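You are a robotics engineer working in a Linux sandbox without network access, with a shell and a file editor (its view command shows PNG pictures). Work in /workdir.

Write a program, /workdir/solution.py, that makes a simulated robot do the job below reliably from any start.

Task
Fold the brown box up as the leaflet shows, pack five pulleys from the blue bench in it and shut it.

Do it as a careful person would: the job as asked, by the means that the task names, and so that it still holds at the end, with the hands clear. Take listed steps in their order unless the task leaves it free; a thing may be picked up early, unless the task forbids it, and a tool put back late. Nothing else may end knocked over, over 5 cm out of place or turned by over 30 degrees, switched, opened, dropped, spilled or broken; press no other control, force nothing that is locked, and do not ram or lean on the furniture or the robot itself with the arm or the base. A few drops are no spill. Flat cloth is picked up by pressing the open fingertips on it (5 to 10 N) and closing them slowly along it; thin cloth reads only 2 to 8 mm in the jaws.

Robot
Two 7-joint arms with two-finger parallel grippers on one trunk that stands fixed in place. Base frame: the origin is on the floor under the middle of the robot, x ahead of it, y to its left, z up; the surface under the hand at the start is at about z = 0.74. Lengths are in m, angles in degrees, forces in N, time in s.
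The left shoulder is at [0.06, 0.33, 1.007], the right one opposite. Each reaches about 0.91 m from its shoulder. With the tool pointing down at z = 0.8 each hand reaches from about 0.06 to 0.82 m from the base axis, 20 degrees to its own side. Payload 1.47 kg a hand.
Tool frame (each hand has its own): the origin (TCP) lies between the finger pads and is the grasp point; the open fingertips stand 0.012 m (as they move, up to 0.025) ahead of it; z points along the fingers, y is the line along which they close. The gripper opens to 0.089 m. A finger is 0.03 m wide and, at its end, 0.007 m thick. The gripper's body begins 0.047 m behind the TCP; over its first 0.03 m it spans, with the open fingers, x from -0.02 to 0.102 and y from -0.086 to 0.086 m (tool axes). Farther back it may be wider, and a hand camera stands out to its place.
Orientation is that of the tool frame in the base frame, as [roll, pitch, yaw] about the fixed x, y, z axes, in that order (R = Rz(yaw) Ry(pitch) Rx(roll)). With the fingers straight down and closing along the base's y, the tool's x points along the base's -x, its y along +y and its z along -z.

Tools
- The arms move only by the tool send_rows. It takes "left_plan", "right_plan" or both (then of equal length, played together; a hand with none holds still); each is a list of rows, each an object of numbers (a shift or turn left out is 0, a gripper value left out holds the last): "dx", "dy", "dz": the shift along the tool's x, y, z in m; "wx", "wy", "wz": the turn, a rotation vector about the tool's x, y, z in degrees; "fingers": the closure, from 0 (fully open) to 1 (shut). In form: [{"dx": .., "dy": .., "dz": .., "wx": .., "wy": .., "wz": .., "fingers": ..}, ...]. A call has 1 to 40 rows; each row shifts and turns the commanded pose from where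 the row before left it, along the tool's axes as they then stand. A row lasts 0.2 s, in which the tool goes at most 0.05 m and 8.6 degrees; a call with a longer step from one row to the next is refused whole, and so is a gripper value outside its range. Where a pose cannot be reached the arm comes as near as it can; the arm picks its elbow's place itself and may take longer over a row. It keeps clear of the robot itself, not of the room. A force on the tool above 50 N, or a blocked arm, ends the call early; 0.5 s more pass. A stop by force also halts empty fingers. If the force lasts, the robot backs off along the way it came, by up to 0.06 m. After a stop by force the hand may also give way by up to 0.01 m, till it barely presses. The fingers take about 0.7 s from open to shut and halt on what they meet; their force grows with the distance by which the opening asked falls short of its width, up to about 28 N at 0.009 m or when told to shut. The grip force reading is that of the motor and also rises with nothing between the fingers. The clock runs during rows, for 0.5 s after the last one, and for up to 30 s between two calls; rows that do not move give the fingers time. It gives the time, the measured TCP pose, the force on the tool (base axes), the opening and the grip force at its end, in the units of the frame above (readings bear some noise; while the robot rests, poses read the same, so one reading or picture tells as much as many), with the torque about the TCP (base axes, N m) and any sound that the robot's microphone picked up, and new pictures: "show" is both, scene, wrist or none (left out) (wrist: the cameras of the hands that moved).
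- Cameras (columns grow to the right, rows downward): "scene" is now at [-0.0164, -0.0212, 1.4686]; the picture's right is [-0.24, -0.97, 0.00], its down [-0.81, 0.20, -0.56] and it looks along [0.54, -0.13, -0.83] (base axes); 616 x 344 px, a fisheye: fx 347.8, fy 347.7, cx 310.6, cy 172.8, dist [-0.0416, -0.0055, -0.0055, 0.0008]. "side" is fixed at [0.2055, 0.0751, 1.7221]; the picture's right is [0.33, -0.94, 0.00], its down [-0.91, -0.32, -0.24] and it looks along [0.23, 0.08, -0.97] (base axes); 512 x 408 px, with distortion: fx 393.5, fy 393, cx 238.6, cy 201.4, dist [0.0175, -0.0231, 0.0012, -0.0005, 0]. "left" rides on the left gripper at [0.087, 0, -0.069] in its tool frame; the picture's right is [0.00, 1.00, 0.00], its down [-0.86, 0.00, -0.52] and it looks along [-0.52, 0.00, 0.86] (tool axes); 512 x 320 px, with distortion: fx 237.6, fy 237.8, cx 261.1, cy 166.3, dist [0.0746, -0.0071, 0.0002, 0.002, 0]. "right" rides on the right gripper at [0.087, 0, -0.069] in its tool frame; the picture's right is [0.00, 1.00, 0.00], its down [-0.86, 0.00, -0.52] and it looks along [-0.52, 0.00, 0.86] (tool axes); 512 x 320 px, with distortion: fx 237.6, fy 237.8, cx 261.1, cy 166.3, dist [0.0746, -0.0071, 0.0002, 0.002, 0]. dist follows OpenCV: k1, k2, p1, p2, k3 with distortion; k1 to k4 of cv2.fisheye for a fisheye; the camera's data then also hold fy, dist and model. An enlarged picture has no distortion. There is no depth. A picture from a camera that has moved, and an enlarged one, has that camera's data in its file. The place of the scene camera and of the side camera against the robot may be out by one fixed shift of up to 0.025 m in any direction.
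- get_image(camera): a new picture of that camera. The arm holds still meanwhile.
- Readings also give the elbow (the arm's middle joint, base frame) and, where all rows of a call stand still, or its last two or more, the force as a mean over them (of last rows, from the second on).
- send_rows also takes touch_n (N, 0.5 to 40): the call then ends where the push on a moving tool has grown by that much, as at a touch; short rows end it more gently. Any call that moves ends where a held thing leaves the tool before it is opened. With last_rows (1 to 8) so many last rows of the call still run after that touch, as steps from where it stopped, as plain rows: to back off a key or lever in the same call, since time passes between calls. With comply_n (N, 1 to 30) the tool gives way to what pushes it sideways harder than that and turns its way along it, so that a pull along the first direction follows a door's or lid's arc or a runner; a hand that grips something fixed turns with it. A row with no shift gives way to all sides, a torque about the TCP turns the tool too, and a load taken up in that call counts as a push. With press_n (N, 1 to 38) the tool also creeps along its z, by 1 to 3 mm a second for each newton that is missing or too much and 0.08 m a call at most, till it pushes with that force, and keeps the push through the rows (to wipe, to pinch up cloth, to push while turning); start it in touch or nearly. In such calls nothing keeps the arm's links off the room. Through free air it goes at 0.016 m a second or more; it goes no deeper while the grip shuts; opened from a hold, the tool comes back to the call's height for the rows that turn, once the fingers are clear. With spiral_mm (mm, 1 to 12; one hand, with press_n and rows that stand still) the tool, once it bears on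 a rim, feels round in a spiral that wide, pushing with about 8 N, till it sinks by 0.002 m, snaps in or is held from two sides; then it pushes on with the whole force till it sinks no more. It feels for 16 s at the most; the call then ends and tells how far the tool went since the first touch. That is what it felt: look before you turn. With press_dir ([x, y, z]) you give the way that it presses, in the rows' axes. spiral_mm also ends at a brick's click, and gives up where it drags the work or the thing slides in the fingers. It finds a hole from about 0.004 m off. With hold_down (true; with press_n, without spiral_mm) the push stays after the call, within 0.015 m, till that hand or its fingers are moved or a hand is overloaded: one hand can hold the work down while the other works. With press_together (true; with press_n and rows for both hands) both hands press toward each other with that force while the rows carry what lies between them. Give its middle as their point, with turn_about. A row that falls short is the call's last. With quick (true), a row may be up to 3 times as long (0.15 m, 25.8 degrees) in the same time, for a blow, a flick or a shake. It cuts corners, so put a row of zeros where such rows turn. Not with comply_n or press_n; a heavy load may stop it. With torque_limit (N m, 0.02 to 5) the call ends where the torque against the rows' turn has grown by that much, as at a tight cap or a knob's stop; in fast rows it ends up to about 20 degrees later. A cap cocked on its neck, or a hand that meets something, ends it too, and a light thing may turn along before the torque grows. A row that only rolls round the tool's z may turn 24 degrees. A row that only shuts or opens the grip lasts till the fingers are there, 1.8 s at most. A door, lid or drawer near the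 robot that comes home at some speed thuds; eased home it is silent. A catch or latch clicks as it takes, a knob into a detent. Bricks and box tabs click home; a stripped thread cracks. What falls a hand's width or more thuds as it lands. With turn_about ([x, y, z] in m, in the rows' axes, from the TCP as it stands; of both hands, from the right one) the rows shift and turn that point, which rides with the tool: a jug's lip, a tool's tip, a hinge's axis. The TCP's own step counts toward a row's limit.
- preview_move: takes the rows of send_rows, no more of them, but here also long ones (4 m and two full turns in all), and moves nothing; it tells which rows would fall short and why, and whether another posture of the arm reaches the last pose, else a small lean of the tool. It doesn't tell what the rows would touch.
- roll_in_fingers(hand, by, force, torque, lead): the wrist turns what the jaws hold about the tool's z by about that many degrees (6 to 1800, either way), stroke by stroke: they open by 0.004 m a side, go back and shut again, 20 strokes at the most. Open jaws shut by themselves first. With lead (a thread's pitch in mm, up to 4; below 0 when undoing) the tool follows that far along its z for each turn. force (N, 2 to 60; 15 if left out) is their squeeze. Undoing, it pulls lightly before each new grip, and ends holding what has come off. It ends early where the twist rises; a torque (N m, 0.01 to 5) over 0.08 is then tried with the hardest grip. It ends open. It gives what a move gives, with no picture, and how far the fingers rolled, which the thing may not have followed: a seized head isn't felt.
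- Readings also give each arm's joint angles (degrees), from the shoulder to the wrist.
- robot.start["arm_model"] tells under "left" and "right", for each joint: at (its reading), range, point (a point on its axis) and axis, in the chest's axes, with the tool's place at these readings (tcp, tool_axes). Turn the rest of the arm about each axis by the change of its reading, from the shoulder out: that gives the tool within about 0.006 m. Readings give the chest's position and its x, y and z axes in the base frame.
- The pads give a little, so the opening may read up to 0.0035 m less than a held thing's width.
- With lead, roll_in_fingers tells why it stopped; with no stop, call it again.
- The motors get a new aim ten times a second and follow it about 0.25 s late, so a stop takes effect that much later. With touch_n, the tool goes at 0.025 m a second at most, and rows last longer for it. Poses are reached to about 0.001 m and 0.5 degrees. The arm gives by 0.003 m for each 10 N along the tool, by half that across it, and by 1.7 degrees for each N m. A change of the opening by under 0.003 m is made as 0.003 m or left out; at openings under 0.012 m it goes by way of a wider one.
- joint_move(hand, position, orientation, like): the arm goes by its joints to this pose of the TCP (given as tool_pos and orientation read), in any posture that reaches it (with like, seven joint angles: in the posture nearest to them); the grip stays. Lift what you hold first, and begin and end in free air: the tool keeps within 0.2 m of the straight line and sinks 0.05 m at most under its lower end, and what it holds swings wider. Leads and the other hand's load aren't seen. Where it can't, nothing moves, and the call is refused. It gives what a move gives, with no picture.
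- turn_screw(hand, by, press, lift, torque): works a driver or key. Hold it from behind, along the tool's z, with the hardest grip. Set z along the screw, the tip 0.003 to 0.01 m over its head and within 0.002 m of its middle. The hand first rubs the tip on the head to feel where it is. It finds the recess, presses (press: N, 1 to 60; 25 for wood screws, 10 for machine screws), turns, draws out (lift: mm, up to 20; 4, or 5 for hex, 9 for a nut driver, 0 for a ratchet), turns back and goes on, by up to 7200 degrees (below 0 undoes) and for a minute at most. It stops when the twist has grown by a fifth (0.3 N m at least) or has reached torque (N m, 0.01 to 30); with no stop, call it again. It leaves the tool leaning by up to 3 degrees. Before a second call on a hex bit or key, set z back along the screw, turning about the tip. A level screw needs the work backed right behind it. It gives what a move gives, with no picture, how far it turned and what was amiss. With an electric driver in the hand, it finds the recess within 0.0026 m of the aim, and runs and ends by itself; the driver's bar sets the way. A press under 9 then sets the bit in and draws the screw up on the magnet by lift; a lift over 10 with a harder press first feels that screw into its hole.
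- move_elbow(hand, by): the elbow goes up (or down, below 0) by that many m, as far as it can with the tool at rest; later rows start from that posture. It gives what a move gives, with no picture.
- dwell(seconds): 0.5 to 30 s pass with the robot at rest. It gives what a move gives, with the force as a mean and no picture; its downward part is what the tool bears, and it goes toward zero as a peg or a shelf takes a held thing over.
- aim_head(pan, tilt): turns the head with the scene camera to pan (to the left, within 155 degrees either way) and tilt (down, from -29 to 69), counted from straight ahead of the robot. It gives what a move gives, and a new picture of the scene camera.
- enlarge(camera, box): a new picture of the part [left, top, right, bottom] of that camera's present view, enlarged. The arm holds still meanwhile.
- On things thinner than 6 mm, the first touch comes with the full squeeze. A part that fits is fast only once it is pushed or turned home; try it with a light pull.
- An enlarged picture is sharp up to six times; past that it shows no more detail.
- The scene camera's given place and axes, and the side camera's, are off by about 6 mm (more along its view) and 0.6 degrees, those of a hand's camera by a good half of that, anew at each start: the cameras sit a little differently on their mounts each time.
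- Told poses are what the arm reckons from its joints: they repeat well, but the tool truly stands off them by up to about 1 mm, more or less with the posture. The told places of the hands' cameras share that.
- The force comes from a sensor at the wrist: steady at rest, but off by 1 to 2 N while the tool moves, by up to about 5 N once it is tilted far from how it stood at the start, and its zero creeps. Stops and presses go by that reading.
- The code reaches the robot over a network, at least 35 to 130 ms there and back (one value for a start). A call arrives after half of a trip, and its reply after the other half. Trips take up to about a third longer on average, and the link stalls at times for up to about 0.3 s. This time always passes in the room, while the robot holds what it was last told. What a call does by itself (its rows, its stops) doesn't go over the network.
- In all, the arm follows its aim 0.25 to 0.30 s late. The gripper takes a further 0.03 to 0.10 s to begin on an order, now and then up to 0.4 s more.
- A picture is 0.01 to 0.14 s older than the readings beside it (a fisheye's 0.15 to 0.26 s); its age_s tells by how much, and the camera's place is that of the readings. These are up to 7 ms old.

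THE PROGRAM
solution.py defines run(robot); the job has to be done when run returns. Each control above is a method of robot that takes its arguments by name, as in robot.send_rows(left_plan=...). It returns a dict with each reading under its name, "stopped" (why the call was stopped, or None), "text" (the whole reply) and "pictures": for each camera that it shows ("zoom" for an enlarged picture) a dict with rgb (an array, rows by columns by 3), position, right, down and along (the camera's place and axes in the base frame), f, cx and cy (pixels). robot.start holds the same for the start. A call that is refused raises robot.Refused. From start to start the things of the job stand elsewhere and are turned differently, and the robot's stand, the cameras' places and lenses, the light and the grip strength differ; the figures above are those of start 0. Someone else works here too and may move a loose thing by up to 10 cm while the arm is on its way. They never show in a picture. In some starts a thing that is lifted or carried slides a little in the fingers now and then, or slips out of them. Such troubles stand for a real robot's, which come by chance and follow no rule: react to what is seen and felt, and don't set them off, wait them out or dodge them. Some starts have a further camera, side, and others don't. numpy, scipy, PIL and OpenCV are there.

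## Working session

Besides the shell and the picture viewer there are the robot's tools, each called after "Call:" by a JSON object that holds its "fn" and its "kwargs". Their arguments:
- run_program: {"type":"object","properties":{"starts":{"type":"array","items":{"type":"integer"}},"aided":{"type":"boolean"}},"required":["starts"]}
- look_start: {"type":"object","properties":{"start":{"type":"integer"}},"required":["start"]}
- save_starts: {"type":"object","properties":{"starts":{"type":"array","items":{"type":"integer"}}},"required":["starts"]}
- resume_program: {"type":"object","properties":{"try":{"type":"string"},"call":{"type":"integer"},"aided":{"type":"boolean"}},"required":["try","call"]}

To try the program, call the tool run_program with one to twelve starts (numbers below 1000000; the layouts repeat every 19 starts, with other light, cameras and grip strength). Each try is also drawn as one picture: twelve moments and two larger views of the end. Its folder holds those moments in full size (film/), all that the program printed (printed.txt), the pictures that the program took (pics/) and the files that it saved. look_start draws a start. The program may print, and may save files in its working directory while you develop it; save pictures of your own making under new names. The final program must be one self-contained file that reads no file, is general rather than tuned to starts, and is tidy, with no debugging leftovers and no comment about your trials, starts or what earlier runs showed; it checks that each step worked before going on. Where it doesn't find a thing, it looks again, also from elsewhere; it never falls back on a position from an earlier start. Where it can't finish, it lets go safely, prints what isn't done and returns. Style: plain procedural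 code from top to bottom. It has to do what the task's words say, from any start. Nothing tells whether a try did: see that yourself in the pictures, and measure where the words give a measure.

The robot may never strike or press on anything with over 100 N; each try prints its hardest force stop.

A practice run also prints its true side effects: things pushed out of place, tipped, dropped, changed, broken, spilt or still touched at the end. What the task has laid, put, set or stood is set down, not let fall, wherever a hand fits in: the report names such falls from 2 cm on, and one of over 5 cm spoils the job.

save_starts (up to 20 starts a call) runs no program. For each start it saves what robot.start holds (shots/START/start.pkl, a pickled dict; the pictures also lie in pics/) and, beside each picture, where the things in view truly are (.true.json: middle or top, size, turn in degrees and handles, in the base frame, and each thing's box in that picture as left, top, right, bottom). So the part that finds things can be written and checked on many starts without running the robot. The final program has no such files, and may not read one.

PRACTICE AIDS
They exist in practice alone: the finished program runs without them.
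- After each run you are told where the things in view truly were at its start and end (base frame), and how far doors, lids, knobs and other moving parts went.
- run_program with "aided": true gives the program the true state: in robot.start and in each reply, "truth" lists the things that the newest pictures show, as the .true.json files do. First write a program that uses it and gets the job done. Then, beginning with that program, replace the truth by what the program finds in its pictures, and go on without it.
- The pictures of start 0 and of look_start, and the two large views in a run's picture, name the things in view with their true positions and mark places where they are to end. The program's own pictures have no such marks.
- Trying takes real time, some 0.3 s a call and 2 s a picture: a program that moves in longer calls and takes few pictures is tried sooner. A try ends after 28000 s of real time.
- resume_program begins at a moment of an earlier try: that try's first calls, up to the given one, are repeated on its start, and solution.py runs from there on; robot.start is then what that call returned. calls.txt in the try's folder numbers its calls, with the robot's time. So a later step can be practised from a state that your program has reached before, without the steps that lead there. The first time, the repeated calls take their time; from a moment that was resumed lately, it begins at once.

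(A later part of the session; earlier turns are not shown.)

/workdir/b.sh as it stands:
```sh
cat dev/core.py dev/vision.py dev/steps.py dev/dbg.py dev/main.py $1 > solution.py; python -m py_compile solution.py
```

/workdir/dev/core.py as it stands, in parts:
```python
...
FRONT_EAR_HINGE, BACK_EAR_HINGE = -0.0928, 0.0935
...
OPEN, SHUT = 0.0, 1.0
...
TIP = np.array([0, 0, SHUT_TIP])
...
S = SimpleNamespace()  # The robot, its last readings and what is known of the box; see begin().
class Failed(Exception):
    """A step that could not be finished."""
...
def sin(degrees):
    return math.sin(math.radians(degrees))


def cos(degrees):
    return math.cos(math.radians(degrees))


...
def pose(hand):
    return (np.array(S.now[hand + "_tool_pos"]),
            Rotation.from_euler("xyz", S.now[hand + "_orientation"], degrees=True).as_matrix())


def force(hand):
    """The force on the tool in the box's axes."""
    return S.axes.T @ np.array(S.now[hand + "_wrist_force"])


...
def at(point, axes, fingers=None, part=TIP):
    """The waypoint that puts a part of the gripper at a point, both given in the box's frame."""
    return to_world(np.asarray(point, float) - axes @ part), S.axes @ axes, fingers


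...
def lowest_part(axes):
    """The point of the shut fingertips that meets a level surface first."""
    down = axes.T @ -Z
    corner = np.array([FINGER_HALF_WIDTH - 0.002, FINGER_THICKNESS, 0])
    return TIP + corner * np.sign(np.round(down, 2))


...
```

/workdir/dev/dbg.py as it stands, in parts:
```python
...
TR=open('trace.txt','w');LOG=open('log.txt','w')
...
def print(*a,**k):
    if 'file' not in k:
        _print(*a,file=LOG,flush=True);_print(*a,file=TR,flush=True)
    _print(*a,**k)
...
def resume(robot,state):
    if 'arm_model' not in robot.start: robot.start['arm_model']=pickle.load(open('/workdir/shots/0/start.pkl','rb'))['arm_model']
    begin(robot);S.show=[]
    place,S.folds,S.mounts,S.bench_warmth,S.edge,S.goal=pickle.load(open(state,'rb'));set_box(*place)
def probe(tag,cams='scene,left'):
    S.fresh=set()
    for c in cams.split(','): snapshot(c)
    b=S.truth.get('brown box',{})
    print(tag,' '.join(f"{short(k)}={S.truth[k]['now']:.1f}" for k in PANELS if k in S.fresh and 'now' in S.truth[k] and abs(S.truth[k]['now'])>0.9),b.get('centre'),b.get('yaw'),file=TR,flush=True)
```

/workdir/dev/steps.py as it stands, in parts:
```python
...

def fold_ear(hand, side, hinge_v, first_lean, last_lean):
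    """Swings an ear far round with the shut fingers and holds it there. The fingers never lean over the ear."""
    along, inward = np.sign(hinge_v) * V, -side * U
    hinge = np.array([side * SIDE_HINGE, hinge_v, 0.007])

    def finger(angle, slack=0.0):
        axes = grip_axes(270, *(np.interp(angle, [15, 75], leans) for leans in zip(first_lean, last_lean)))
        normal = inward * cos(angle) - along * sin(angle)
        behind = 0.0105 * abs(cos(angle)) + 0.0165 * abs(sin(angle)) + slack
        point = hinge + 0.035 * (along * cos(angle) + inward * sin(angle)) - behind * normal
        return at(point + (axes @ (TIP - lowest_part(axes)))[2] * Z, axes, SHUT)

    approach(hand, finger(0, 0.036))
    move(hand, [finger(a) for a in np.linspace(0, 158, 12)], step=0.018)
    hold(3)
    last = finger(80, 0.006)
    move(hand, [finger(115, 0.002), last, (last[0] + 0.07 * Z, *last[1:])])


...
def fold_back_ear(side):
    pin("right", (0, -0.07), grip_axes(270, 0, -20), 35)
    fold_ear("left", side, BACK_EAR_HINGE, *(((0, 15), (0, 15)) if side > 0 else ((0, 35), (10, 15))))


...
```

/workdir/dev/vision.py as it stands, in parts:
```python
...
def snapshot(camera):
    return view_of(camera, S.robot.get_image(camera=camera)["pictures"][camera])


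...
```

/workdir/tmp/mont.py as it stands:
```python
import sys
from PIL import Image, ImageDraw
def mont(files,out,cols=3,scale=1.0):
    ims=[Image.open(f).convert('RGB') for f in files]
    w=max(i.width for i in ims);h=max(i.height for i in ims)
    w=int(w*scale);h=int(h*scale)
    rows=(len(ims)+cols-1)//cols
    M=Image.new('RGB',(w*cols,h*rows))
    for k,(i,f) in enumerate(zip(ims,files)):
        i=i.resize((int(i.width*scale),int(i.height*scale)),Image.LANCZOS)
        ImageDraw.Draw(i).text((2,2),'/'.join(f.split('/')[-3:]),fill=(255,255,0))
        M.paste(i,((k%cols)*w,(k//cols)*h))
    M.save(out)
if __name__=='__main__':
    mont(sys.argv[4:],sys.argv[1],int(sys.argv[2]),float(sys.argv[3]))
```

Call:
{"fn": "resume_program", "kwargs": {"try": "065_start78", "call": 133, "aided": false}}

```text
start 78: the program ran to its end; ended at 280 s after 32 calls; force stops 0; side effects: parts box is still touched; picture: runs/066_start78/film.png
truly, at the start (base frame, m): brown box middle [0.5, 0.101, 0.742], turned 27.0 degrees; pulley middle [0.379, -0.123, 0.749], turned -23.0 degrees; brown box inside top [0.499, 0.102, 0.743], turned 27.0 degrees; pulley middle [0.417, -0.206, 0.749], turned 17.0 degrees; pulley middle [0.293, -0.195, 0.749], turned -74.0 degrees; pulley middle [0.319, -0.034, 0.749], turned -79.0 degrees; pulley middle [0.505, -0.21, 0.749], turned -13.0 degrees; leaflet middle [0.77, 0.234, 0.873], turned -88.0 degrees; brown box right side middle [0.603, 0.152, 0.742], turned to 0.0 degrees (shut 90.0, open 0.0); brown box right back ear middle [0.549, 0.26, 0.741], turned to 0.0 degrees (shut 90.0, open 0.0); brown box right front ear middle [0.658, 0.043, 0.742], turned to -0.0 degrees (shut 90.0, open 0.0);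 brown box back wall middle [0.446, 0.209, 0.741], turned to 0.0 degrees (shut 90.0, open 0.0); brown box front wall middle [0.554, -0.007, 0.742], turned to -0.0 degrees (shut 90.0, open 0.0); brown box wall top middle [0.566, -0.032, 0.742], turned to 0.0 degrees (shut 90.0, open 0.0); brown box right lid wing middle [0.487, 0.362, 0.742], turned to 0.0 degrees (shut 90.0, open 0.0); brown box inner wall middle [0.578, -0.056, 0.742], turned to 0.0 degrees (shut 90.0, open 0.0)
truly, at the end (base frame, m): brown box middle [0.35, 0.183, 0.741], turned 2.0 degrees; pulley middle [0.283, -0.091, 0.749], turned -78.0 degrees; brown box inside top [0.35, 0.185, 0.743], turned 2.0 degrees; pulley middle [0.417, -0.206, 0.749], turned 17.0 degrees; pulley middle [0.293, -0.195, 0.749], turned -74.0 degrees; pulley middle [0.505, -0.21, 0.749], turned -13.0 degrees; pulley middle [0.379, -0.123, 0.749], turned -23.0 degrees; brown box front wall middle [0.355, 0.063, 0.742], turned to 0.0 degrees (shut 90.0, open 0.0); brown box left back ear middle [0.28, 0.275, 0.768], turned to 86.9 degrees (shut 90.0, open 0.0); brown box wall top middle [0.356, 0.035, 0.742], turned to 0.1 degrees (shut 90.0, open 0.0); brown box inner wall middle [0.357, 0.008, 0.742], turned to -0.0 degrees (shut 90.0, open 0.0); brown box left side middle [0.257, 0.179, 0.766], turned to 85.5 degrees (shut 90.0, open 0.0); brown box right side middle [0.445, 0.187, 0.765], turned to 80.6 degrees (shut 90.0, open 0.0); brown box right front ear middle [0.456, 0.066, 0.764], turned to -12.0 degrees (shut 90.0, open 0.0); brown box back wall middle [0.345, 0.304, 0.742], turned to 1.1 degrees (shut 90.0, open 0.0); brown box left front ear middle [0.25, 0.059, 0.765], turned to -24.0 degrees (shut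 90.0, open 0.0)
truly, parts that move: brown box right side turns from 90 (shut) to 0 (open) degrees: 0 at the start, -0.1 to 146.7 on the way, 80.6 at the end; brown box right back ear turns from 90 (shut) to 0 (open) degrees: 0 at the start, -27.9 to 150.7 on the way, 86.5 at the end; brown box right front ear turns from 90 (shut) to 0 (open) degrees: -0 at the start, -27.9 to -0 on the way, -12 at the end; brown box back wall turns from 90 (shut) to 0 (open) degrees: 0 at the start, 0 to 20.4 on the way, 1.1 at the end; brown box front wall turns from 90 (shut) to 0 (open) degrees: -0 at the start, -0 to 0.4 on the way, 0 at the end; brown box wall top turns from 90 (shut) to 0 (open) degrees: 0 at the start, 0 to 0.1 on the way, 0.1 at the end; brown box right lid wing turns from 90 (shut) to 0 (open) degrees: 0 at the start, 0 to 4.6 on the way, 1.4 at the end; brown box inner wall turns from 90 (shut) to 0 (open) degrees: 0 at the start, 0 to 0 on the way, -0 at the end
```

```bash
cd /workdir && cut -c1-230 runs/066_start78/trace.txt; ls runs/066_start78/pics runs/066_start78/film
```

```text
elbows ([-0.0539, 0.342, 1.2821], [0.8, -32.4, -11.5, 141.9, -4.2, 55.2, -8.0]) ([0.05, -0.2891, 1.302], [-7.4, -9.8, 48.5, 120.2, -3.0, 56.9, 42.6])
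246.0 watch:557<locate:570 l [ 95.4 216.3 256.5] F[0.2 0.2 0. ] g0 r [  78.4 -203.4  256.1] F[-0.5 -0.5 -0.1] g0 
run cpu0 bare0.000 t246 box [349. 182.] 2.3
249.6 pin:591<fold_back_ear:882 l [ 95.7 216.1 256.5] F[0.5 0.2 0. ] g0 r [ -0.8 -58.1  80. ] F[ 0.2 -0.2 -0.5] g0 
bare 0.0
253.1 pin:594<fold_back_ear:882 l [ 95.7 216.  256.6] F[ 0.2  0.2 -0.3] g0 r [ -1.3 -58.4  10.2] F[ 0.6 -0.3  0.1] g0 
254.8 press:232<pin:595 l [ 94.9 216.5 257. ] F[ 0.6  0.1 -0.2] g0 r [  1.1 -55.8   7.6] F[ -6.6 -10.4  35.4] g0 
255.6 pin:597<fold_back_ear:882 l [ 95.1 216.8 256.7] F[ 0.5  0.2 -0.2] g0 r [  1.  -55.8   7.9] F[ 0.   1.  28.3] g0 
256.6 press:232<pin:599 l [ 95.  216.7 256.8] F[ 0.5 -0.  -0.1] g0 r [  1.  -55.8   7.8] F[-1.8 -1.4 34.9] g0 
260.0 fold_ear:864<fold_back_ear:883 l [-138.9  128.4   84.9] F[0.2 0.2 0. ] g0 r [  1.  -55.8   7.8] F[-1.5 -1.2 34.6] g0 
263.9 fold_ear:864<fold_back_ear:883 l [-138.3  129.1   14.7] F[ 0.5 -0.  -0.1] g0 r [  1.  -55.9   7.8] F[-1.5 -1.1 33.8] g0 
264.9 fold_ear:865<fold_back_ear:883 l [-101.9  128.5   14.7] F[-0.6  0.4  0. ] g0 r [  1.1 -55.8   7.8] F[-1.9 -1.2 34. ] g0 
elbows 0 ([-0.1348, 0.4891, 1.1669], [27.2, -56.6, -91.9, 175.3, -45.7, 49.9, 87.3]) ([0.2289, -0.25, 1.2379], [15.7, 30.3, 36.2, 128.9, -16.1, 10.6, -31.7])
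265.8 fold_ear:865<fold_back_ear:883 l [-96.6 131.7  15. ] F[-0.5  0.1 -0.4] g0 r [  1.1 -55.8   7.8] F[-1.8 -1.5 34.7] g0 
elbows 1 ([-0.129, 0.495, 1.1672], [29.0, -56.5, -92.3, 174.2, -45.3, 49.5, 87.5]) ([0.2289, -0.25, 1.2379], [15.7, 30.3, 36.2, 128.9, -16.1, 10.6, -31.7])
266.6 fold_ear:865<fold_back_ear:883 l [-89.8 133.4  14.2] F[-0.9  1.1  0.5] g0 r [  1.1 -55.9   7.8] F[-1.8 -1.6 34.9] g0 
elbows 2 ([-0.106, 0.5049, 1.182], [34.0, -53.7, -88.1, 173.5, -45.0, 47.8, 94.0]) ([0.2289, -0.25, 1.2379], [15.7, 30.3, 36.2, 128.9, -16.1, 10.6, -31.7])
267.4 fold_ear:865<fold_back_ear:883 l [-81.8 132.6  13.4] F[-2.3  0.6  1.2] g0 r [  1.1 -55.8   7.8] F[-1.8 -1.5 34.9] g0 
elbows 3 ([-0.0751, 0.514, 1.198], [40.4, -50.2, -84.5, 172.1, -44.2, 46.1, 100.5]) ([0.2289, -0.25, 1.2379], [15.8, 30.3, 36.1, 128.9, -16.1, 10.5, -31.7])
268.2 fold_ear:865<fold_back_ear:883 l [-72.3 130.1  12.8] F[-1.2  0.9  0.1] g0 r [  1.1 -55.8   7.8] F[-2.1 -1.7 34.8] g0 
elbows 4 ([-0.041, 0.5191, 1.2139], [48.0, -46.5, -82.0, 169.9, -43.3, 45.4, 107.8]) ([0.2289, -0.25, 1.2379], [15.8, 30.3, 36.1, 128.9, -16.1, 10.5, -31.7])
269.1 fold_ear:865<fold_back_ear:883 l [-63.4 123.   12.4] F[-0.2  0.8  0.2] g0 r [  1.1 -55.8   7.8] F[-1.9 -0.9 34.1] g0 
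elbows 5 ([-0.0019, 0.515, 1.2319], [56.1, -41.8, -79.6, 167.5, -41.1, 44.8, 113.9]) ([0.2289, -0.25, 1.2379], [15.7, 30.3, 36.2, 128.9, -16.1, 10.6, -31.7])
270.1 fold_ear:865<fold_back_ear:883 l [-57.1 113.1  12.3] F[0.5 1.1 0. ] g0 r [  1.1 -55.8   7.8] F[-2.  -1.2 34.5] g0 
elbows 6 ([0.017, 0.516, 1.235], [61.3, -40.6, -80.6, 166.1, -40.5, 44.2, 116.5]) ([0.2289, -0.25, 1.2379], [15.7, 30.3, 36.2, 128.9, -16.1, 10.6, -31.7])
271.0 fold_ear:865<fold_back_ear:883 l [-54.2 105.8  12.5] F[-0.3  1.2 -0.1] g0 r [  1.1 -55.8   7.8] F[-1.7 -1.5 34.5] g0 
elbows 7 ([0.026, 0.5151, 1.2378], [63.7, -39.7, -80.9, 165.7, -39.6, 43.1, 117.5]) ([0.2289, -0.25, 1.2379], [15.8, 30.3, 36.1, 128.9, -16.1, 10.6, -31.7])
271.9 fold_ear:865<fold_back_ear:883 l [-51.   96.9  12.1] F[0.1 1.  0. ] g0 r [  1.1 -55.8   7.8] F[-2.1 -1.5 35. ] g0 
elbows 8 ([0.0359, 0.513, 1.24], [66.3, -38.8, -81.3, 165.4, -38.7, 41.9, 118.6]) ([0.2289, -0.25, 1.2379], [15.8, 30.3, 36.1, 128.9, -16.1, 10.6, -31.7])
272.7 fold_ear:865<fold_back_ear:883 l [-52.3  86.7  11.6] F[ 0.6  0.7 -0.1] g0 r [  1.1 -55.8   7.8] F[-1.7 -1.5 34.7] g0 
elbows 9 ([0.044, 0.5109, 1.2432], [68.3, -38.0, -81.1, 165.7, -38.0, 40.5, 120.0]) ([0.2289, -0.25, 1.2379], [15.7, 30.3, 36.1, 128.9, -16.1, 10.6, -31.7])
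273.5 fold_ear:865<fold_back_ear:883 l [-55.9  76.7  11.4] F[0.9 0.6 0.5] g0 r [  1.2 -55.9   7.8] F[-1.8 -1.6 34.6] g0 
elbows 10 ([0.048, 0.5082, 1.2448], [69.4, -37.4, -80.4, 166.5, -37.4, 39.1, 121.5]) ([0.2289, -0.25, 1.2379], [15.7, 30.3, 36.1, 128.9, -16.1, 10.6, -31.7])
274.3 fold_ear:865<fold_back_ear:883 l [-64.   67.7  12.2] F[1.1 0.6 0. ] g0 r [  1.2 -55.9   7.8] F[-1.8 -1.4 34.3] g0 
elbows 11 ([0.047, 0.51, 1.243], [69.3, -38.2, -79.1, 167.9, -38.2, 38.8, 123.8]) ([0.2289, -0.25, 1.2379], [15.7, 30.3, 36.2, 128.9, -16.1, 10.6, -31.7])
277.9 hold:227<fold_ear:866 l [-64.1  67.9  12. ] F[0.8 0.5 0. ] g0 r [  1.2 -55.9   7.8] F[-1.9 -1.5 34.5] g0 
280.0 fold_ear:868<fold_back_ear:883 l [-60.4 123.4  81.9] F[0.2 0.4 0. ] g0 r [  1.2 -55.9   7.8] F[-1.6 -1.1 34.4] g0 
runs/066_start78/film:
00_0s.png
01_23s.png
02_43s.png
03_70s.png
04_91s.png
05_122s.png
06_148s.png
07_188s.png
08_230s.png
09_264s.png
10_269s.png
11_280s.png

runs/066_start78/pics:
165_scene.json
165_scene.png
166_left.json
166_left.png
167_right.json
167_right.png
169_scene.json
169_scene.png
178_scene.json
178_scene.png
182_scene.json
182_scene.png
185_scene.json
185_scene.png
187_scene.json
187_scene.png
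189_scene.json
189_scene.png
191_scene.json
191_scene.png
```

```bash
cd /workdir && cat > dev/m2.py <<'EOF'

def run(robot):
    print(robot.start['text'],file=TR,flush=True)
    resume(robot,'/workdir/runs/065_start78/state_244.pkl')
    snapshot('scene');snapshot('right')
    try: robot.get_image(camera='side')
    except Exception as e: print(e,file=TR,flush=True)
    print(S.arms['left']['range'],file=TR,flush=True)
EOF
sh b.sh dev/m2.py
```

```text
(no output)
```

Call:
{"fn": "resume_program", "kwargs": {"try": "065_start78", "call": 145, "aided": false}}

```text
start 78: the program ran to its end; ended at 267 s after 3 calls; force stops 1, the hardest at 50 N; side effects: parts box left back ear is still touched; picture: runs/067_start78/film.png
truly, at the start (base frame, m): brown box middle [0.5, 0.101, 0.742], turned 27.0 degrees; pulley middle [0.379, -0.123, 0.749], turned -23.0 degrees; brown box inside top [0.499, 0.102, 0.743], turned 27.0 degrees; pulley middle [0.417, -0.206, 0.749], turned 17.0 degrees; pulley middle [0.293, -0.195, 0.749], turned -74.0 degrees; pulley middle [0.319, -0.034, 0.749], turned -79.0 degrees; pulley middle [0.505, -0.21, 0.749], turned -13.0 degrees; leaflet middle [0.77, 0.234, 0.873], turned -88.0 degrees; brown box right side middle [0.603, 0.152, 0.742], turned to 0.0 degrees (shut 90.0, open 0.0); brown box right back ear middle [0.549, 0.26, 0.741], turned to 0.0 degrees (shut 90.0, open 0.0); brown box right front ear middle [0.658, 0.043, 0.742], turned to -0.0 degrees (shut 90.0, open 0.0); brown box back wall middle [0.446, 0.209, 0.741], turned to 0.0 degrees (shut 90.0, open 0.0); brown box front wall middle [0.554, -0.007, 0.742], turned to -0.0 degrees (shut 90.0, open 0.0); brown box wall top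 middle [0.566, -0.032, 0.742], turned to 0.0 degrees (shut 90.0, open 0.0); brown box right lid wing middle [0.487, 0.362, 0.742], turned to 0.0 degrees (shut 90.0, open 0.0); brown box inner wall middle [0.578, -0.056, 0.742], turned to 0.0 degrees (shut 90.0, open 0.0)
truly, at the end (base frame, m): brown box middle [0.382, 0.156, 0.742], turned -10.0 degrees; pulley middle [0.283, -0.091, 0.749], turned -78.0 degrees; brown box inside top [0.383, 0.158, 0.743], turned -10.0 degrees; pulley middle [0.417, -0.206, 0.749], turned 17.0 degrees; pulley middle [0.293, -0.195, 0.749], turned -74.0 degrees; pulley middle [0.505, -0.21, 0.749], turned -13.0 degrees; pulley middle [0.379, -0.123, 0.749], turned -23.0 degrees; brown box left back ear middle [0.317, 0.29, 0.765], turned to 3.5 degrees (shut 90.0, open 0.0); brown box front wall middle [0.361, 0.037, 0.742], turned to 0.9 degrees (shut 90.0, open 0.0); brown box left side middle [0.294, 0.172, 0.766], turned to 92.7 degrees (shut 90.0, open 0.0); brown box wall top middle [0.356, 0.01, 0.742], turned to 0.1 degrees (shut 90.0, open 0.0); brown box back wall middle [0.404, 0.275, 0.742], turned to 0.0 degrees (shut 90.0, open 0.0); brown box left front ear middle [0.26, 0.056, 0.766], turned to -24.0 degrees (shut 90.0, open 0.0); brown box right side middle [0.476, 0.139, 0.765], turned to 80.6 degrees (shut 90.0, open 0.0); brown box inner wall middle [0.351, -0.016, 0.743], turned to -0.0 degrees (shut 90.0, open 0.0); brown box right front ear middle [0.46, 0.018, 0.764], turned to -12.0 degrees (shut 90.0, open 0.0)
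truly, parts that move: brown box right side turns from 90 (shut) to 0 (open) degrees: 0 at the start, 0 to 80.6 on the way, 80.6 at the end; brown box right back ear turns from 90 (shut) to 0 (open) degrees: 0 at the start, 0 to 86.6 on the way, 86.6 at the end; brown box right front ear turns from 90 (shut) to 0 (open) degrees: -0 at the start, -12 to -0 on the way, -12 at the end; brown box back wall turns from 90 (shut) to 0 (open) degrees: 0 at the start, 0 to 2.7 on the way, 0 at the end; brown box front wall turns from 90 (shut) to 0 (open) degrees: -0 at the start, -0 to 0.9 on the way, 0.9 at the end; brown box wall top turns from 90 (shut) to 0 (open) degrees: 0 at the start, 0 to 0.1 on the way, 0.1 at the end; brown box right lid wing turns from 90 (shut) to 0 (open) degrees: 0 at the start, 0 to 1.4 on the way, 1.4 at the end; brown box inner wall turns from 90 (shut) to 0 (open) degrees: 0 at the start, 0 to 0 on the way, -0 at the end
```

```bash
cd /workdir && cut -c1-330 runs/067_start78/trace.txt; ls runs/067_start78/pics runs/067_start78/film
```

```text
time_s: 266.5
left_tool_pos: [0.2962, 0.2774, 0.7758]
left_orientation: [-169.1, 13.4, 95.8]
left_wrist_force: [0.0, 0.1, -0.5]
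left_ft_torque: [-0.04, 0.05, -0.01]
left_finger_gap: 0.0
left_grip_force: 17.3
left_joint angles: [66.6, -36.3, -78.8, 165.9, -35.7, 40.7, 119.7]
left_elbow: [0.0421, 0.502, 1.2491]
right_tool_pos: [0.3618, 0.1053, 0.7711]
right_orientation: [178.6, -18.5, 91.7]
right_wrist_force: [0.5, 0.2, -0.5]
right_ft_torque: [0.01, 0.06, 0.03]
right_finger_gap: 0.0
right_grip_force: 16.0
right_joint angles: [15.6, 29.1, 35.2, 128.5, -17.3, 13.5, -29.9]
right_elbow: [0.225, -0.2531, 1.242]
left joints allow a turn about the tool's z of: [320.0, -90.0]
chest position: [0.0003, -0.0001, 1.007]
chest axes: [[1.0, -0.0001, -0.0002], [0.0001, 1.0, 0.0001], [0.0002, -0.0001, 1.0]]
head pan, tilt: [8.1, 56.9]
stops so far: 1, the hardest at 50 N
stopped in row 13 (right hand): the force on the tool passed its limit at 50 N (the readings are from after the stop); the commanded pose is now the measured one
[[-175.0, 175.0], [-116.0, 118.0], [-175.0, 175.0], [-3.0, 181.0], [-175.0, 175.0], [-95.0, 178.0], [-175.0, 175.0]]
runs/067_start78/film:
00_241s.png
01_241s.png
02_254s.png
03_254s.png
04_254s.png
05_254s.png
06_267s.png
07_267s.png
08_267s.png
09_267s.png
10_267s.png
11_267s.png

runs/067_start78/pics:
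178_scene.json
178_scene.png
179_right.json
179_right.png
180_side.json
180_side.png
```

```bash
cd /workdir && python tmp/mont.py tmp/m.png 2 1 runs/067_start78/pics/178_scene.png runs/067_start78/pics/180_side.png runs/067_start78/film/02_254s.png runs/067_start78/film/11_267s.png
```

```text
(no output)
```

View /workdir/tmp/m.png

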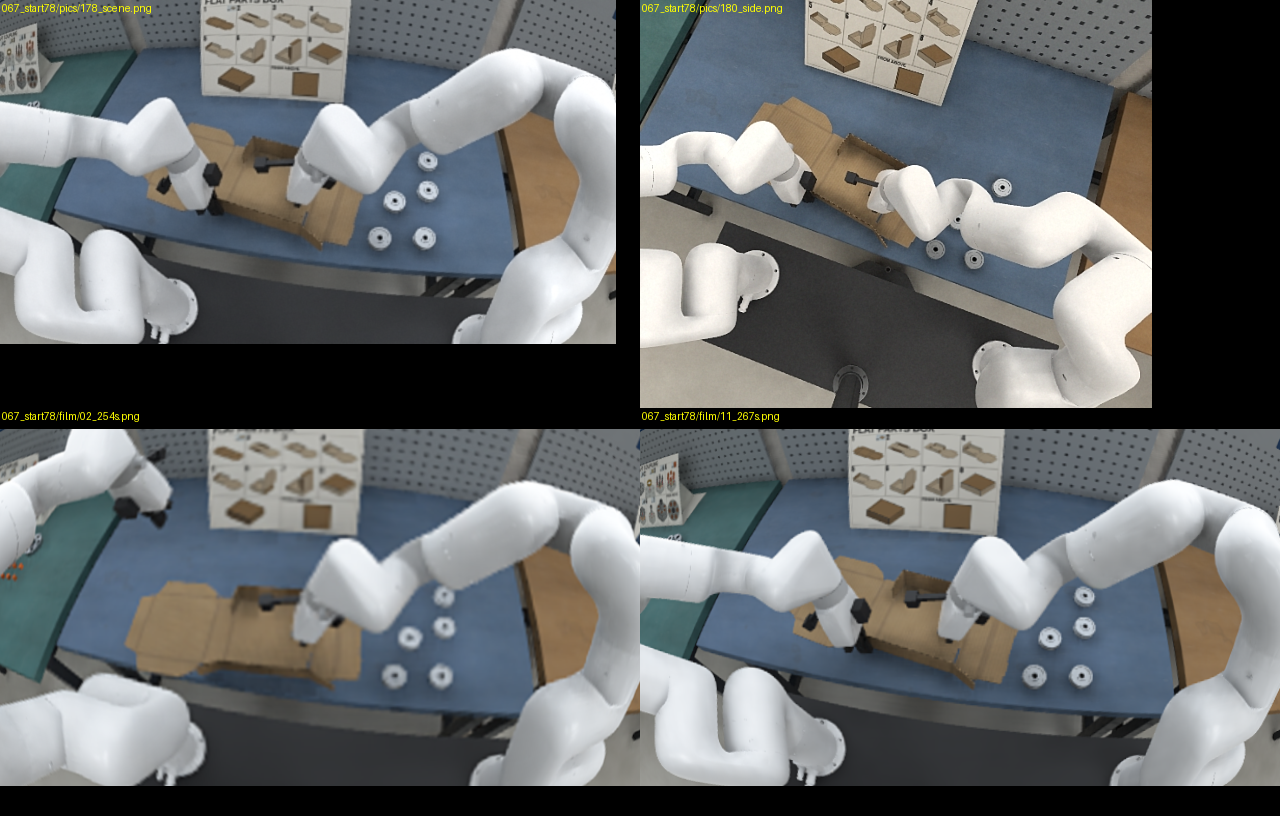

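```bash
cd /workdir && cat > dev/m2.py <<'EOF'

_move=move
def approach(hand,w,h=0): S.aim[hand]=w[:2]
def move(hand,wps,**o):
    if o.get('step')==0.018:
        probe('before','scene,left,right')
        _move(hand,wps[:3],**o);probe('3','scene,left,right')
        for i,w in enumerate(wps[3:5]):
            _move(hand,[w],**o);probe(str(i+4),'scene,left,right')
        raise Failed('end')
    return _move(hand,wps,**o)
def run(robot):
    resume(robot,'/workdir/runs/065_start78/state_244.pkl')
    try: fold_ear("left",-1,BACK_EAR_HINGE,(0, 35), (10, 15))
    except Failed as e: print(e)
EOF
sh b.sh dev/m2.py
```

```text
(no output)
```

Call:
{"fn": "resume_program", "kwargs": {"try": "065_start78", "call": 144, "aided": true}}

```text
start 78: the program ran to its end; ended at 267 s after 15 calls; force stops 0; side effects: parts box is still touched; parts box left back ear is still touched; picture: runs/068_start78/film.png
truly, at the start (base frame, m): brown box middle [0.5, 0.101, 0.742], turned 27.0 degrees; pulley middle [0.379, -0.123, 0.749], turned -23.0 degrees; brown box inside top [0.499, 0.102, 0.743], turned 27.0 degrees; pulley middle [0.417, -0.206, 0.749], turned 17.0 degrees; pulley middle [0.293, -0.195, 0.749], turned -74.0 degrees; pulley middle [0.319, -0.034, 0.749], turned -79.0 degrees; pulley middle [0.505, -0.21, 0.749], turned -13.0 degrees; leaflet middle [0.77, 0.234, 0.873], turned -88.0 degrees; brown box right side middle [0.603, 0.152, 0.742], turned to 0.0 degrees (shut 90.0, open 0.0); brown box right back ear middle [0.549, 0.26, 0.741], turned to 0.0 degrees (shut 90.0, open 0.0); brown box right front ear middle [0.658, 0.043, 0.742], turned to -0.0 degrees (shut 90.0, open 0.0); brown box back wall middle [0.446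, 0.209, 0.741], turned to 0.0 degrees (shut 90.0, open 0.0); brown box front wall middle [0.554, -0.007, 0.742], turned to -0.0 degrees (shut 90.0, open 0.0); brown box wall top middle [0.566, -0.032, 0.742], turned to 0.0 degrees (shut 90.0, open 0.0); brown box right lid wing middle [0.487, 0.362, 0.742], turned to 0.0 degrees (shut 90.0, open 0.0); brown box inner wall middle [0.578, -0.056, 0.742], turned to 0.0 degrees (shut 90.0, open 0.0)
truly, at the end (base frame, m): brown box middle [0.352, 0.182, 0.741], turned 1.0 degrees; pulley middle [0.283, -0.091, 0.749], turned -78.0 degrees; brown box inside top [0.352, 0.183, 0.743], turned 1.0 degrees; pulley middle [0.417, -0.206, 0.749], turned 17.0 degrees; pulley middle [0.293, -0.195, 0.749], turned -74.0 degrees; pulley middle [0.505, -0.21, 0.749], turned -13.0 degrees; pulley middle [0.379, -0.123, 0.749], turned -23.0 degrees; brown box left back ear middle [0.278, 0.293, 0.765], turned to 44.7 degrees (shut 90.0, open 0.0); brown box front wall middle [0.355, 0.061, 0.742], turned to 0.2 degrees (shut 90.0, open 0.0); brown box back wall middle [0.349, 0.303, 0.742], turned to 0.1 degrees (shut 90.0, open 0.0); brown box wall top middle [0.355, 0.034, 0.742], turned to 0.1 degrees (shut 90.0, open 0.0); brown box left lid wing middle [0.241, 0.419, 0.742], turned to 0.1 degrees (shut 90.0, open 0.0); brown box left side middle [0.262, 0.18, 0.766], turned to 92.8 degrees (shut 90.0, open 0.0); brown box inner wall middle [0.356, 0.007, 0.742], turned to -0.0 degrees (shut 90.0, open 0.0); brown box right front ear middle [0.456, 0.062, 0.764], turned to -12.0 degrees (shut 90.0, open 0.0); brown box left front ear middle [0.252, 0.06, 0.766], turned to -24.0 degrees (shut 90.0, open 0.0)
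truly, parts that move: brown box right side turns from 90 (shut) to 0 (open) degrees: 0 at the start, 0 to 80.6 on the way, 80.6 at the end; brown box right back ear turns from 90 (shut) to 0 (open) degrees: 0 at the start, 0 to 86.6 on the way, 86.6 at the end; brown box right front ear turns from 90 (shut) to 0 (open) degrees: -0 at the start, -12 to -0 on the way, -12 at the end; brown box back wall turns from 90 (shut) to 0 (open) degrees: 0 at the start, -0.5 to 2.7 on the way, 0.1 at the end; brown box front wall turns from 90 (shut) to 0 (open) degrees: -0 at the start, -0 to 0.2 on the way, 0.2 at the end; brown box wall top turns from 90 (shut) to 0 (open) degrees: 0 at the start, 0 to 0.1 on the way, 0.1 at the end; brown box right lid wing turns from 90 (shut) to 0 (open) degrees: 0 at the start, 0 to 1.4 on the way, 1.4 at the end; brown box inner wall turns from 90 (shut) to 0 (open) degrees: 0 at the start, 0 to 0 on the way, -0 at the end
end
```

```bash
cd /workdir && cut -c1-230 runs/068_start78/trace.txt; ls runs/068_start78/pics | grep png; grep -A12 "fold_back_ear(1" runs/059_start60/trace.txt | cut -c1-170
```

```text
before ns=88.5 nfe=-24.0 nbe=-24.0 fs=80.6 ffe=-12.0 [0.349, 0.183, 0.741] 2.0
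265.2 fold_ear:865<run:1275 l [-89.7 132.7  14.3] F[-1.1  0.6  0.6] g0 r [  0.3 -56.6   7.7] F[-2.1 -0.7 36.2] g0 
3 ns=95.3 nfe=-24.0 nbe=20.6 ffe=-12.0 [0.349, 0.183, 0.741] 2.0
266.2 fold_ear:865<run:1275 l [-84.3 132.4  14.5] F[-7.5  4.6  5.6] g0 r [  1.1 -57.    7.7] F[-1.3 -1.7 34.8] g0 
4 ns=95.4 nfe=-24.0 nbe=26.9 ffe=-12.0 [0.351, 0.182, 0.742] 2.0
267.2 fold_ear:865<run:1275 l [-73.7 128.5  12.5] F[-2.2  0.7  0. ] g0 r [  1.8 -57.5   7.9] F[ 0.4 -1.8 33.5] g0 
5 ns=92.8 nfe=-24.0 nbe=44.7 ffe=-12.0 [0.352, 0.182, 0.741] 1.0
end
177_scene.png
178_left.png
179_right.png
181_scene.png
182_left.png
183_right.png
185_scene.png
186_left.png
187_right.png
189_scene.png
190_left.png
191_right.png
fold_back_ear(1,) cpu1 bare0.000 t257 box [455. 184.] -0.0 ns=84 fs=81 fbe=92
pulleys 5 [[0.41, -0.101], [0.532, -0.205], [0.418, -0.207], [0.511, -0.114], [0.6, -0.144]] []
261.6 pin:591<fold_back_ear:882 l [ 85.1 217.2 256.6] F[-0.2 -0.2 -0.2] g0 r [ -0.1 -57.8  80.2] F[ 0.4  1.1 -1.1] g0 
bare 0.0
265.2 pin:594<fold_back_ear:882 l [ 85.1 217.3 256.6] F[-0.3 -0.1 -0.2] g0 r [ -0.5 -57.6  10.3] F[ 0.3  0.8 -1. ] g0 
267.0 press:232<pin:595 l [ 84.5 217.1 256.9] F[-0.1 -0.2 -0.2] g0 r [  1.6 -54.2   7.4] F[-6.3 -9.9 34.8] g0 
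267.9 pin:597<fold_back_ear:882 l [ 84.7 217.3 256.7] F[-0.1 -0.2 -0.2] g0 r [  1.5 -54.3   7.7] F[ 0.2  1.4 29.1] g0 
268.9 press:232<pin:599 l [ 84.6 217.2 256.8] F[-0.2 -0.1 -0.1] g0 r [  1.6 -54.3   7.6] F[-1.4 -1.1 35.9] g0 
272.2 fold_ear:864<fold_back_ear:883 l [-137.8  130.1   83.9] F[-0.7  0.2 -0.3] g0 r [  1.5 -54.3   7.6] F[-1.3 -1.3 35.9] g0 
275.7 fold_ear:864<fold_back_ear:883 l [-137.2  128.3   14. ] F[-0.6  0.3 -0.4] g0 r [  1.5 -54.3   7.6] F[-1.8 -1.4 36.5] g0 
278.9 fold_ear:865<fold_back_ear:883 l [-63.3  67.2  12.9] F[-1.9  2.2  3.7] g0 r [  6.5 -59.9   7.5] F[ 2.1 -7.7 36.5] g0 
282.5 hold:227<fold_ear:866 l [-63.3  67.1  12.9] F[-1.8  2.3  3.9] g0 r [  6.5 -59.9   7.5] F[ 2.2 -7.6 36.5] g0 
284.8 fold_ear:868<fold_back_ear:883 l [-60.5 123.   81. ] F[-0.3 -0.4 -0.6] g0 r [  6.7 -58.    7.7] F[ 3.3 -4.1 35.2] g0 
```

```bash
cd /workdir && python - <<'EOF'
p='dev/steps.py';s=open(p).read()
s=s.replace('''def fold_ear(hand, side, hinge_v, first_lean, last_lean):
    """Swings an ear far round with the shut fingers and holds it there. The fingers never lean over the ear."""''',
'''def fold_ear(hand, side, hinge_v, first_lean, last_lean, rise=0.0):
    """Swings an ear far round with the shut fingers and holds it there. They neither lean over the ear nor rub it down."""''')
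s=s.replace('''        return at(point + (axes @ (TIP - lowest_part(axes)))[2] * Z, axes, SHUT)
''','''        height = (axes @ (TIP - lowest_part(axes)))[2] + np.interp(angle, [0, 70, 140], [0, rise, 0])
        return at(point + height * Z, axes, SHUT)
''')
s=s.replace('''else ((0, 35), (10, 15))))''','''else ((0, 35), (10, 15), 0.012)))''')
open(p,'w').write(s)
EOF
cat > dev/m2.py <<'EOF'

_move=move
def approach(hand,w,h=0): S.aim[hand]=w[:2]
def move(hand,wps,**o):
    if o.get('step')==0.018:
        probe('before','scene,left,right')
        _move(hand,wps[:3],**o);probe('3','scene,left')
        for i,w in enumerate(wps[3:]):
            _move(hand,[w],**o);probe(str(i+4),'scene,left')
        return
    return _move(hand,wps,**o)
def run(robot):
    resume(robot,'/workdir/runs/065_start78/state_244.pkl')
    try: fold_ear("left",-1,BACK_EAR_HINGE,(0, 35), (10, 15),0.012)
    except Failed as e: print(e)
    probe('after','scene,left')
EOF
sh b.sh dev/m2.py
```

```text
(no output)
```

Call:
{"fn": "resume_program", "kwargs": {"try": "065_start78", "call": 144, "aided": true}}

```text
start 78: the program ran to its end; ended at 271 s after 24 calls; force stops 1, the hardest at 54 N; side effects: parts box is still touched; parts box left back ear is still touched; picture: runs/069_start78/film.png
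truly, at the start (base frame, m): brown box middle [0.5, 0.101, 0.742], turned 27.0 degrees; pulley middle [0.379, -0.123, 0.749], turned -23.0 degrees; brown box inside top [0.499, 0.102, 0.743], turned 27.0 degrees; pulley middle [0.417, -0.206, 0.749], turned 17.0 degrees; pulley middle [0.293, -0.195, 0.749], turned -74.0 degrees; pulley middle [0.319, -0.034, 0.749], turned -79.0 degrees; pulley middle [0.505, -0.21, 0.749], turned -13.0 degrees; leaflet middle [0.77, 0.234, 0.873], turned -88.0 degrees; brown box right side middle [0.603, 0.152, 0.742], turned to 0.0 degrees (shut 90.0, open 0.0); brown box right back ear middle [0.549, 0.26, 0.741], turned to 0.0 degrees (shut 90.0, open 0.0); brown box right front ear middle [0.658, 0.043, 0.742], turned to -0.0 degrees (shut 90.0, open 0.0); brown box back wall middle [0.446, 0.209, 0.741], turned to 0.0 degrees (shut 90.0, open 0.0); brown box front wall middle [0.554, -0.007, 0.742], turned to -0.0 degrees (shut 90.0, open 0.0); brown box wall top middle [0.566, -0.032, 0.742], turned to 0.0 degrees (shut 90.0, open 0.0); brown box right lid wing middle [0.487, 0.362, 0.742], turned to 0.0 degrees (shut 90.0, open 0.0); brown box inner wall middle [0.578, -0.056, 0.742], turned to 0.0 degrees (shut 90.0, open 0.0)
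truly, at the end (base frame, m): brown box middle [0.379, 0.158, 0.741], turned -7.0 degrees; pulley middle [0.283, -0.091, 0.749], turned -78.0 degrees; brown box inside top [0.38, 0.16, 0.743], turned -7.0 degrees; pulley middle [0.417, -0.206, 0.749], turned 17.0 degrees; pulley middle [0.293, -0.195, 0.749], turned -74.0 degrees; pulley middle [0.505, -0.21, 0.749], turned -13.0 degrees; pulley middle [0.379, -0.123, 0.749], turned -23.0 degrees; brown box left back ear middle [0.31, 0.288, 0.765], turned to 10.5 degrees (shut 90.0, open 0.0); brown box front wall middle [0.364, 0.038, 0.742], turned to 0.7 degrees (shut 90.0, open 0.0); brown box left side middle [0.29, 0.17, 0.766], turned to 93.6 degrees (shut 90.0, open 0.0); brown box wall top middle [0.361, 0.011, 0.742], turned to 0.1 degrees (shut 90.0, open 0.0); brown box back wall middle [0.395, 0.278, 0.741], turned to -0.0 degrees (shut 90.0, open 0.0); brown box left front ear middle [0.263, 0.052, 0.766], turned to -24.0 degrees (shut 90.0, open 0.0); brown box left lid wing middle [0.305, 0.409, 0.742], turned to 0.3 degrees (shut 90.0, open 0.0); brown box right side middle [0.474, 0.146, 0.765], turned to 80.8 degrees (shut 90.0, open 0.0); brown box inner wall middle [0.357, -0.016, 0.743], turned to -0.0 degrees (shut 90.0, open 0.0)
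truly, parts that move: brown box right side turns from 90 (shut) to 0 (open) degrees: 0 at the start, 0 to 80.8 on the way, 80.8 at the end; brown box right back ear turns from 90 (shut) to 0 (open) degrees: 0 at the start, 0 to 0 on the way, 0 at the end; brown box right front ear turns from 90 (shut) to 0 (open) degrees: -0 at the start, -12 to -0 on the way, -11.6 at the end; brown box back wall turns from 90 (shut) to 0 (open) degrees: 0 at the start, -14.8 to 0.2 on the way, -0 at the end; brown box front wall turns from 90 (shut) to 0 (open) degrees: -0 at the start, -0 to 3 on the way, 0.7 at the end; brown box wall top turns from 90 (shut) to 0 (open) degrees: 0 at the start, 0 to 0.1 on the way, 0.1 at the end; brown box right lid wing turns from 90 (shut) to 0 (open) degrees: 0 at the start, 0 to 0 on the way, 0 at the end; brown box inner wall turns from 90 (shut) to 0 (open) degrees: 0 at the start, 0 to 0 on the way, -0 at the end
stopped in row 1 (left hand): the force on the tool passed its limit at 54 N (the readings are from after the stop); the commanded pose is now the measured one
```

```bash
cd /workdir && cut -c1-150 runs/069_start78/trace.txt
```

```text
before ns=88.5 nfe=-24.0 nbe=-24.0 fs=80.6 ffe=-12.0 [0.349, 0.183, 0.741] 2.0
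265.0 fold_ear:866<run:1276 l [-90.8 132.6  19. ] F[-2.6  0.3 -1. ] g0 r [  0.3 -56.6   7.7] F[-2.  -0.7 36.2] g0 
3 ns=95.7 nfe=-24.0 nbe=19.3 ffe=-12.0 [0.349, 0.183, 0.741] 2.0
265.9 fold_ear:866<run:1276 l [-83.9 132.6  20.7] F[-5.7  4.2  0.2] g0 r [  1.3 -56.9   7.9] F[-1.1 -1.8 36.2] g0 
4 bw=-2.5 ns=100.1 nfe=-24.0 nbe=22.9 ffe=-12.0 [0.351, 0.182, 0.742] 2.0
266.8 fold_ear:866<run:1276 l [-74.4 131.3  22.8] F[-7.1  8.   1.5] g0 r [  2.3 -58.    8.3] F[-0.2 -3.1 36.4] g0 
5 fw=1.4 bw=-7.2 ns=106.5 nfe=-24.0 nbe=27.3 fs=80.6 [0.353, 0.181, 0.744] 1.0
267.8 fold_ear:866<run:1276 l [-65.3 128.   24.1] F[-9.1 16.3  5.5] g0 r [  4.1 -61.    8.4] F[ 0.7 -7.5 37.3] g0 
6 fw=2.1 bw=-10.6 ns=111.5 nfe=-24.0 nbe=28.4 fs=80.6 ffe=-12.0 [0.357, 0.178, 0.745] -1.0
268.7 fold_ear:866<run:1276 l [-57.5 122.5  24.2] F[-12.4  28.8  14.1] g0 r [  6.4 -65.1   8.7] F[  3.3 -13.6  37.1] g0 
7 fw=2.8 bw=-14.2 ns=116.6 nfe=-24.0 nbe=29.7 fs=80.6 ffe=-12.0 [0.361, 0.174, 0.746] -2.0
269.6 fold_ear:866<run:1276 l [-52.4 117.9  24.2] F[-13.   37.3  21. ] g0 r [  8.7 -69.6   8.7] F[  4.6 -19.5  36.6] g0 
8 fw=2.9 bw=-14.8 ns=117.2 nfe=-24.0 nbe=30.2 fs=80.8 ffe=-11.6 [0.364, 0.17, 0.746] -3.0
270.6 fold_ear:866<run:1276 l [-49.8 116.6  24.2] F[0.1 0.4 0. ] g0 r [  9.3 -69.7   8.2] F[ 0.5 -0.7 -0.6] g0 stopped in row 1 (left hand): the force
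stopped in row 1 (left hand): the force on the tool passed its limit at 54 N (the readings are from after the stop); the commanded pose is now the mea
after ns=93.6 nfe=-24.0 nbe=10.5 fs=80.8 [0.379, 0.158, 0.741] -7.0
```

```bash
cd /workdir; cp old/dev_ctx8/steps.py dev/steps.py; python - <<'EOF'
p='dev/steps.py';s=open(p).read()
s=s.replace('''    """Swings an ear far round with the shut fingers and holds it there. The fingers never lean over the ear."""''',
'''    """Swings an ear far round with the shut fingers and holds it there. They push low and near its tip, lest the side tip over."""''')
s=s.replace('''        point = hinge + 0.035 * (along * cos(angle) + inward * sin(angle)) - behind * normal
''','''        point = hinge + np.interp(angle, [60, 100], [0.053, 0.035]) * (along * cos(angle) + inward * sin(angle)) - behind * normal
''')
open(p,'w').write(s)
EOF
cat > dev/m2.py <<'EOF'

_move=move
def approach(hand,w,h=0):
    S.aim[hand]=pose(hand);_move(hand,[w])
def move(hand,wps,**o):
    if o.get('step')==0.018:
        probe('before','scene,left,right')
        _move(hand,wps[:2],**o);probe('2','scene,left')
        for i,w in enumerate(wps[2:]):
            _move(hand,[w],**o);probe(str(i+3),'scene,left')
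            if np.linalg.norm(force(hand))>9: raise Failed('caught')
        return
    return _move(hand,wps,**o)
def run(robot):
    resume(robot,'/workdir/runs/065_start78/state_244.pkl')
    try: fold_ear("left",-1,BACK_EAR_HINGE,(0, 35), (10, 15))
    except Failed as e: print(e)
    probe('after','scene,left')
EOF
sh b.sh dev/m2.py; grep -n move_elbow dev/steps.py
```

```text
443:    note(S.robot.move_elbow(hand="left", by=0.2))
```

Call:
{"fn": "resume_program", "kwargs": {"try": "065_start78", "call": 144, "aided": true}}

```text
start 78: the program ran to its end; ended at 282 s after 41 calls; force stops 0; side effects: parts box is still touched; picture: runs/070_start78/film.png
truly, at the start (base frame, m): brown box middle [0.5, 0.101, 0.742], turned 27.0 degrees; pulley middle [0.379, -0.123, 0.749], turned -23.0 degrees; brown box inside top [0.499, 0.102, 0.743], turned 27.0 degrees; pulley middle [0.417, -0.206, 0.749], turned 17.0 degrees; pulley middle [0.293, -0.195, 0.749], turned -74.0 degrees; pulley middle [0.319, -0.034, 0.749], turned -79.0 degrees; pulley middle [0.505, -0.21, 0.749], turned -13.0 degrees; leaflet middle [0.77, 0.234, 0.873], turned -88.0 degrees; brown box right side middle [0.603, 0.152, 0.742], turned to 0.0 degrees (shut 90.0, open 0.0); brown box right back ear middle [0.549, 0.26, 0.741], turned to 0.0 degrees (shut 90.0, open 0.0); brown box right front ear middle [0.658, 0.043, 0.742], turned to -0.0 degrees (shut 90.0, open 0.0); brown box back wall middle [0.446, 0.209, 0.741], turned to 0.0 degrees (shut 90.0, open 0.0); brown box front wall middle [0.554, -0.007, 0.742], turned to -0.0 degrees (shut 90.0, open 0.0); brown box wall top middle [0.566, -0.032, 0.742], turned to 0.0 degrees (shut 90.0, open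 0.0); brown box right lid wing middle [0.487, 0.362, 0.742], turned to 0.0 degrees (shut 90.0, open 0.0); brown box inner wall middle [0.578, -0.056, 0.742], turned to 0.0 degrees (shut 90.0, open 0.0)
truly, at the end (base frame, m): brown box middle [0.349, 0.183, 0.741], turned 2.0 degrees; pulley middle [0.283, -0.091, 0.749], turned -78.0 degrees; brown box inside top [0.349, 0.185, 0.743], turned 2.0 degrees; pulley middle [0.417, -0.206, 0.749], turned 17.0 degrees; pulley middle [0.293, -0.195, 0.749], turned -74.0 degrees; pulley middle [0.505, -0.21, 0.749], turned -13.0 degrees; pulley middle [0.379, -0.123, 0.749], turned -23.0 degrees; brown box front wall middle [0.354, 0.062, 0.742], turned to 0.0 degrees (shut 90.0, open 0.0); brown box wall top middle [0.355, 0.035, 0.742], turned to 0.1 degrees (shut 90.0, open 0.0); brown box left back ear middle [0.279, 0.275, 0.768], turned to 86.4 degrees (shut 90.0, open 0.0); brown box inner wall middle [0.357, 0.008, 0.742], turned to -0.0 degrees (shut 90.0, open 0.0); brown box back wall middle [0.344, 0.303, 0.742], turned to 1.4 degrees (shut 90.0, open 0.0); brown box left side middle [0.256, 0.179, 0.766], turned to 84.8 degrees (shut 90.0, open 0.0); brown box right front ear middle [0.456, 0.065, 0.764], turned to -12.0 degrees (shut 90.0, open 0.0); brown box right side middle [0.445, 0.187, 0.765], turned to 80.6 degrees (shut 90.0, open 0.0); brown box left front ear middle [0.249, 0.059, 0.764], turned to -24.0 degrees (shut 90.0, open 0.0)
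truly, parts that move: brown box right side turns from 90 (shut) to 0 (open) degrees: 0 at the start, 0 to 80.6 on the way, 80.6 at the end; brown box right back ear turns from 90 (shut) to 0 (open) degrees: 0 at the start, 0 to 86.5 on the way, 86.5 at the end; brown box right front ear turns from 90 (shut) to 0 (open) degrees: -0 at the start, -12 to -0 on the way, -12 at the end; brown box back wall turns from 90 (shut) to 0 (open) degrees: 0 at the start, 0 to 1.7 on the way, 1.4 at the end; brown box front wall turns from 90 (shut) to 0 (open) degrees: -0 at the start, -0 to -0 on the way, 0 at the end; brown box wall top turns from 90 (shut) to 0 (open) degrees: 0 at the start, 0 to 0.1 on the way, 0.1 at the end; brown box right lid wing turns from 90 (shut) to 0 (open) degrees: 0 at the start, 0 to 0 on the way, 0 at the end; brown box inner wall turns from 90 (shut) to 0 (open) degrees: 0 at the start, 0 to 0 on the way, -0 at the end
```

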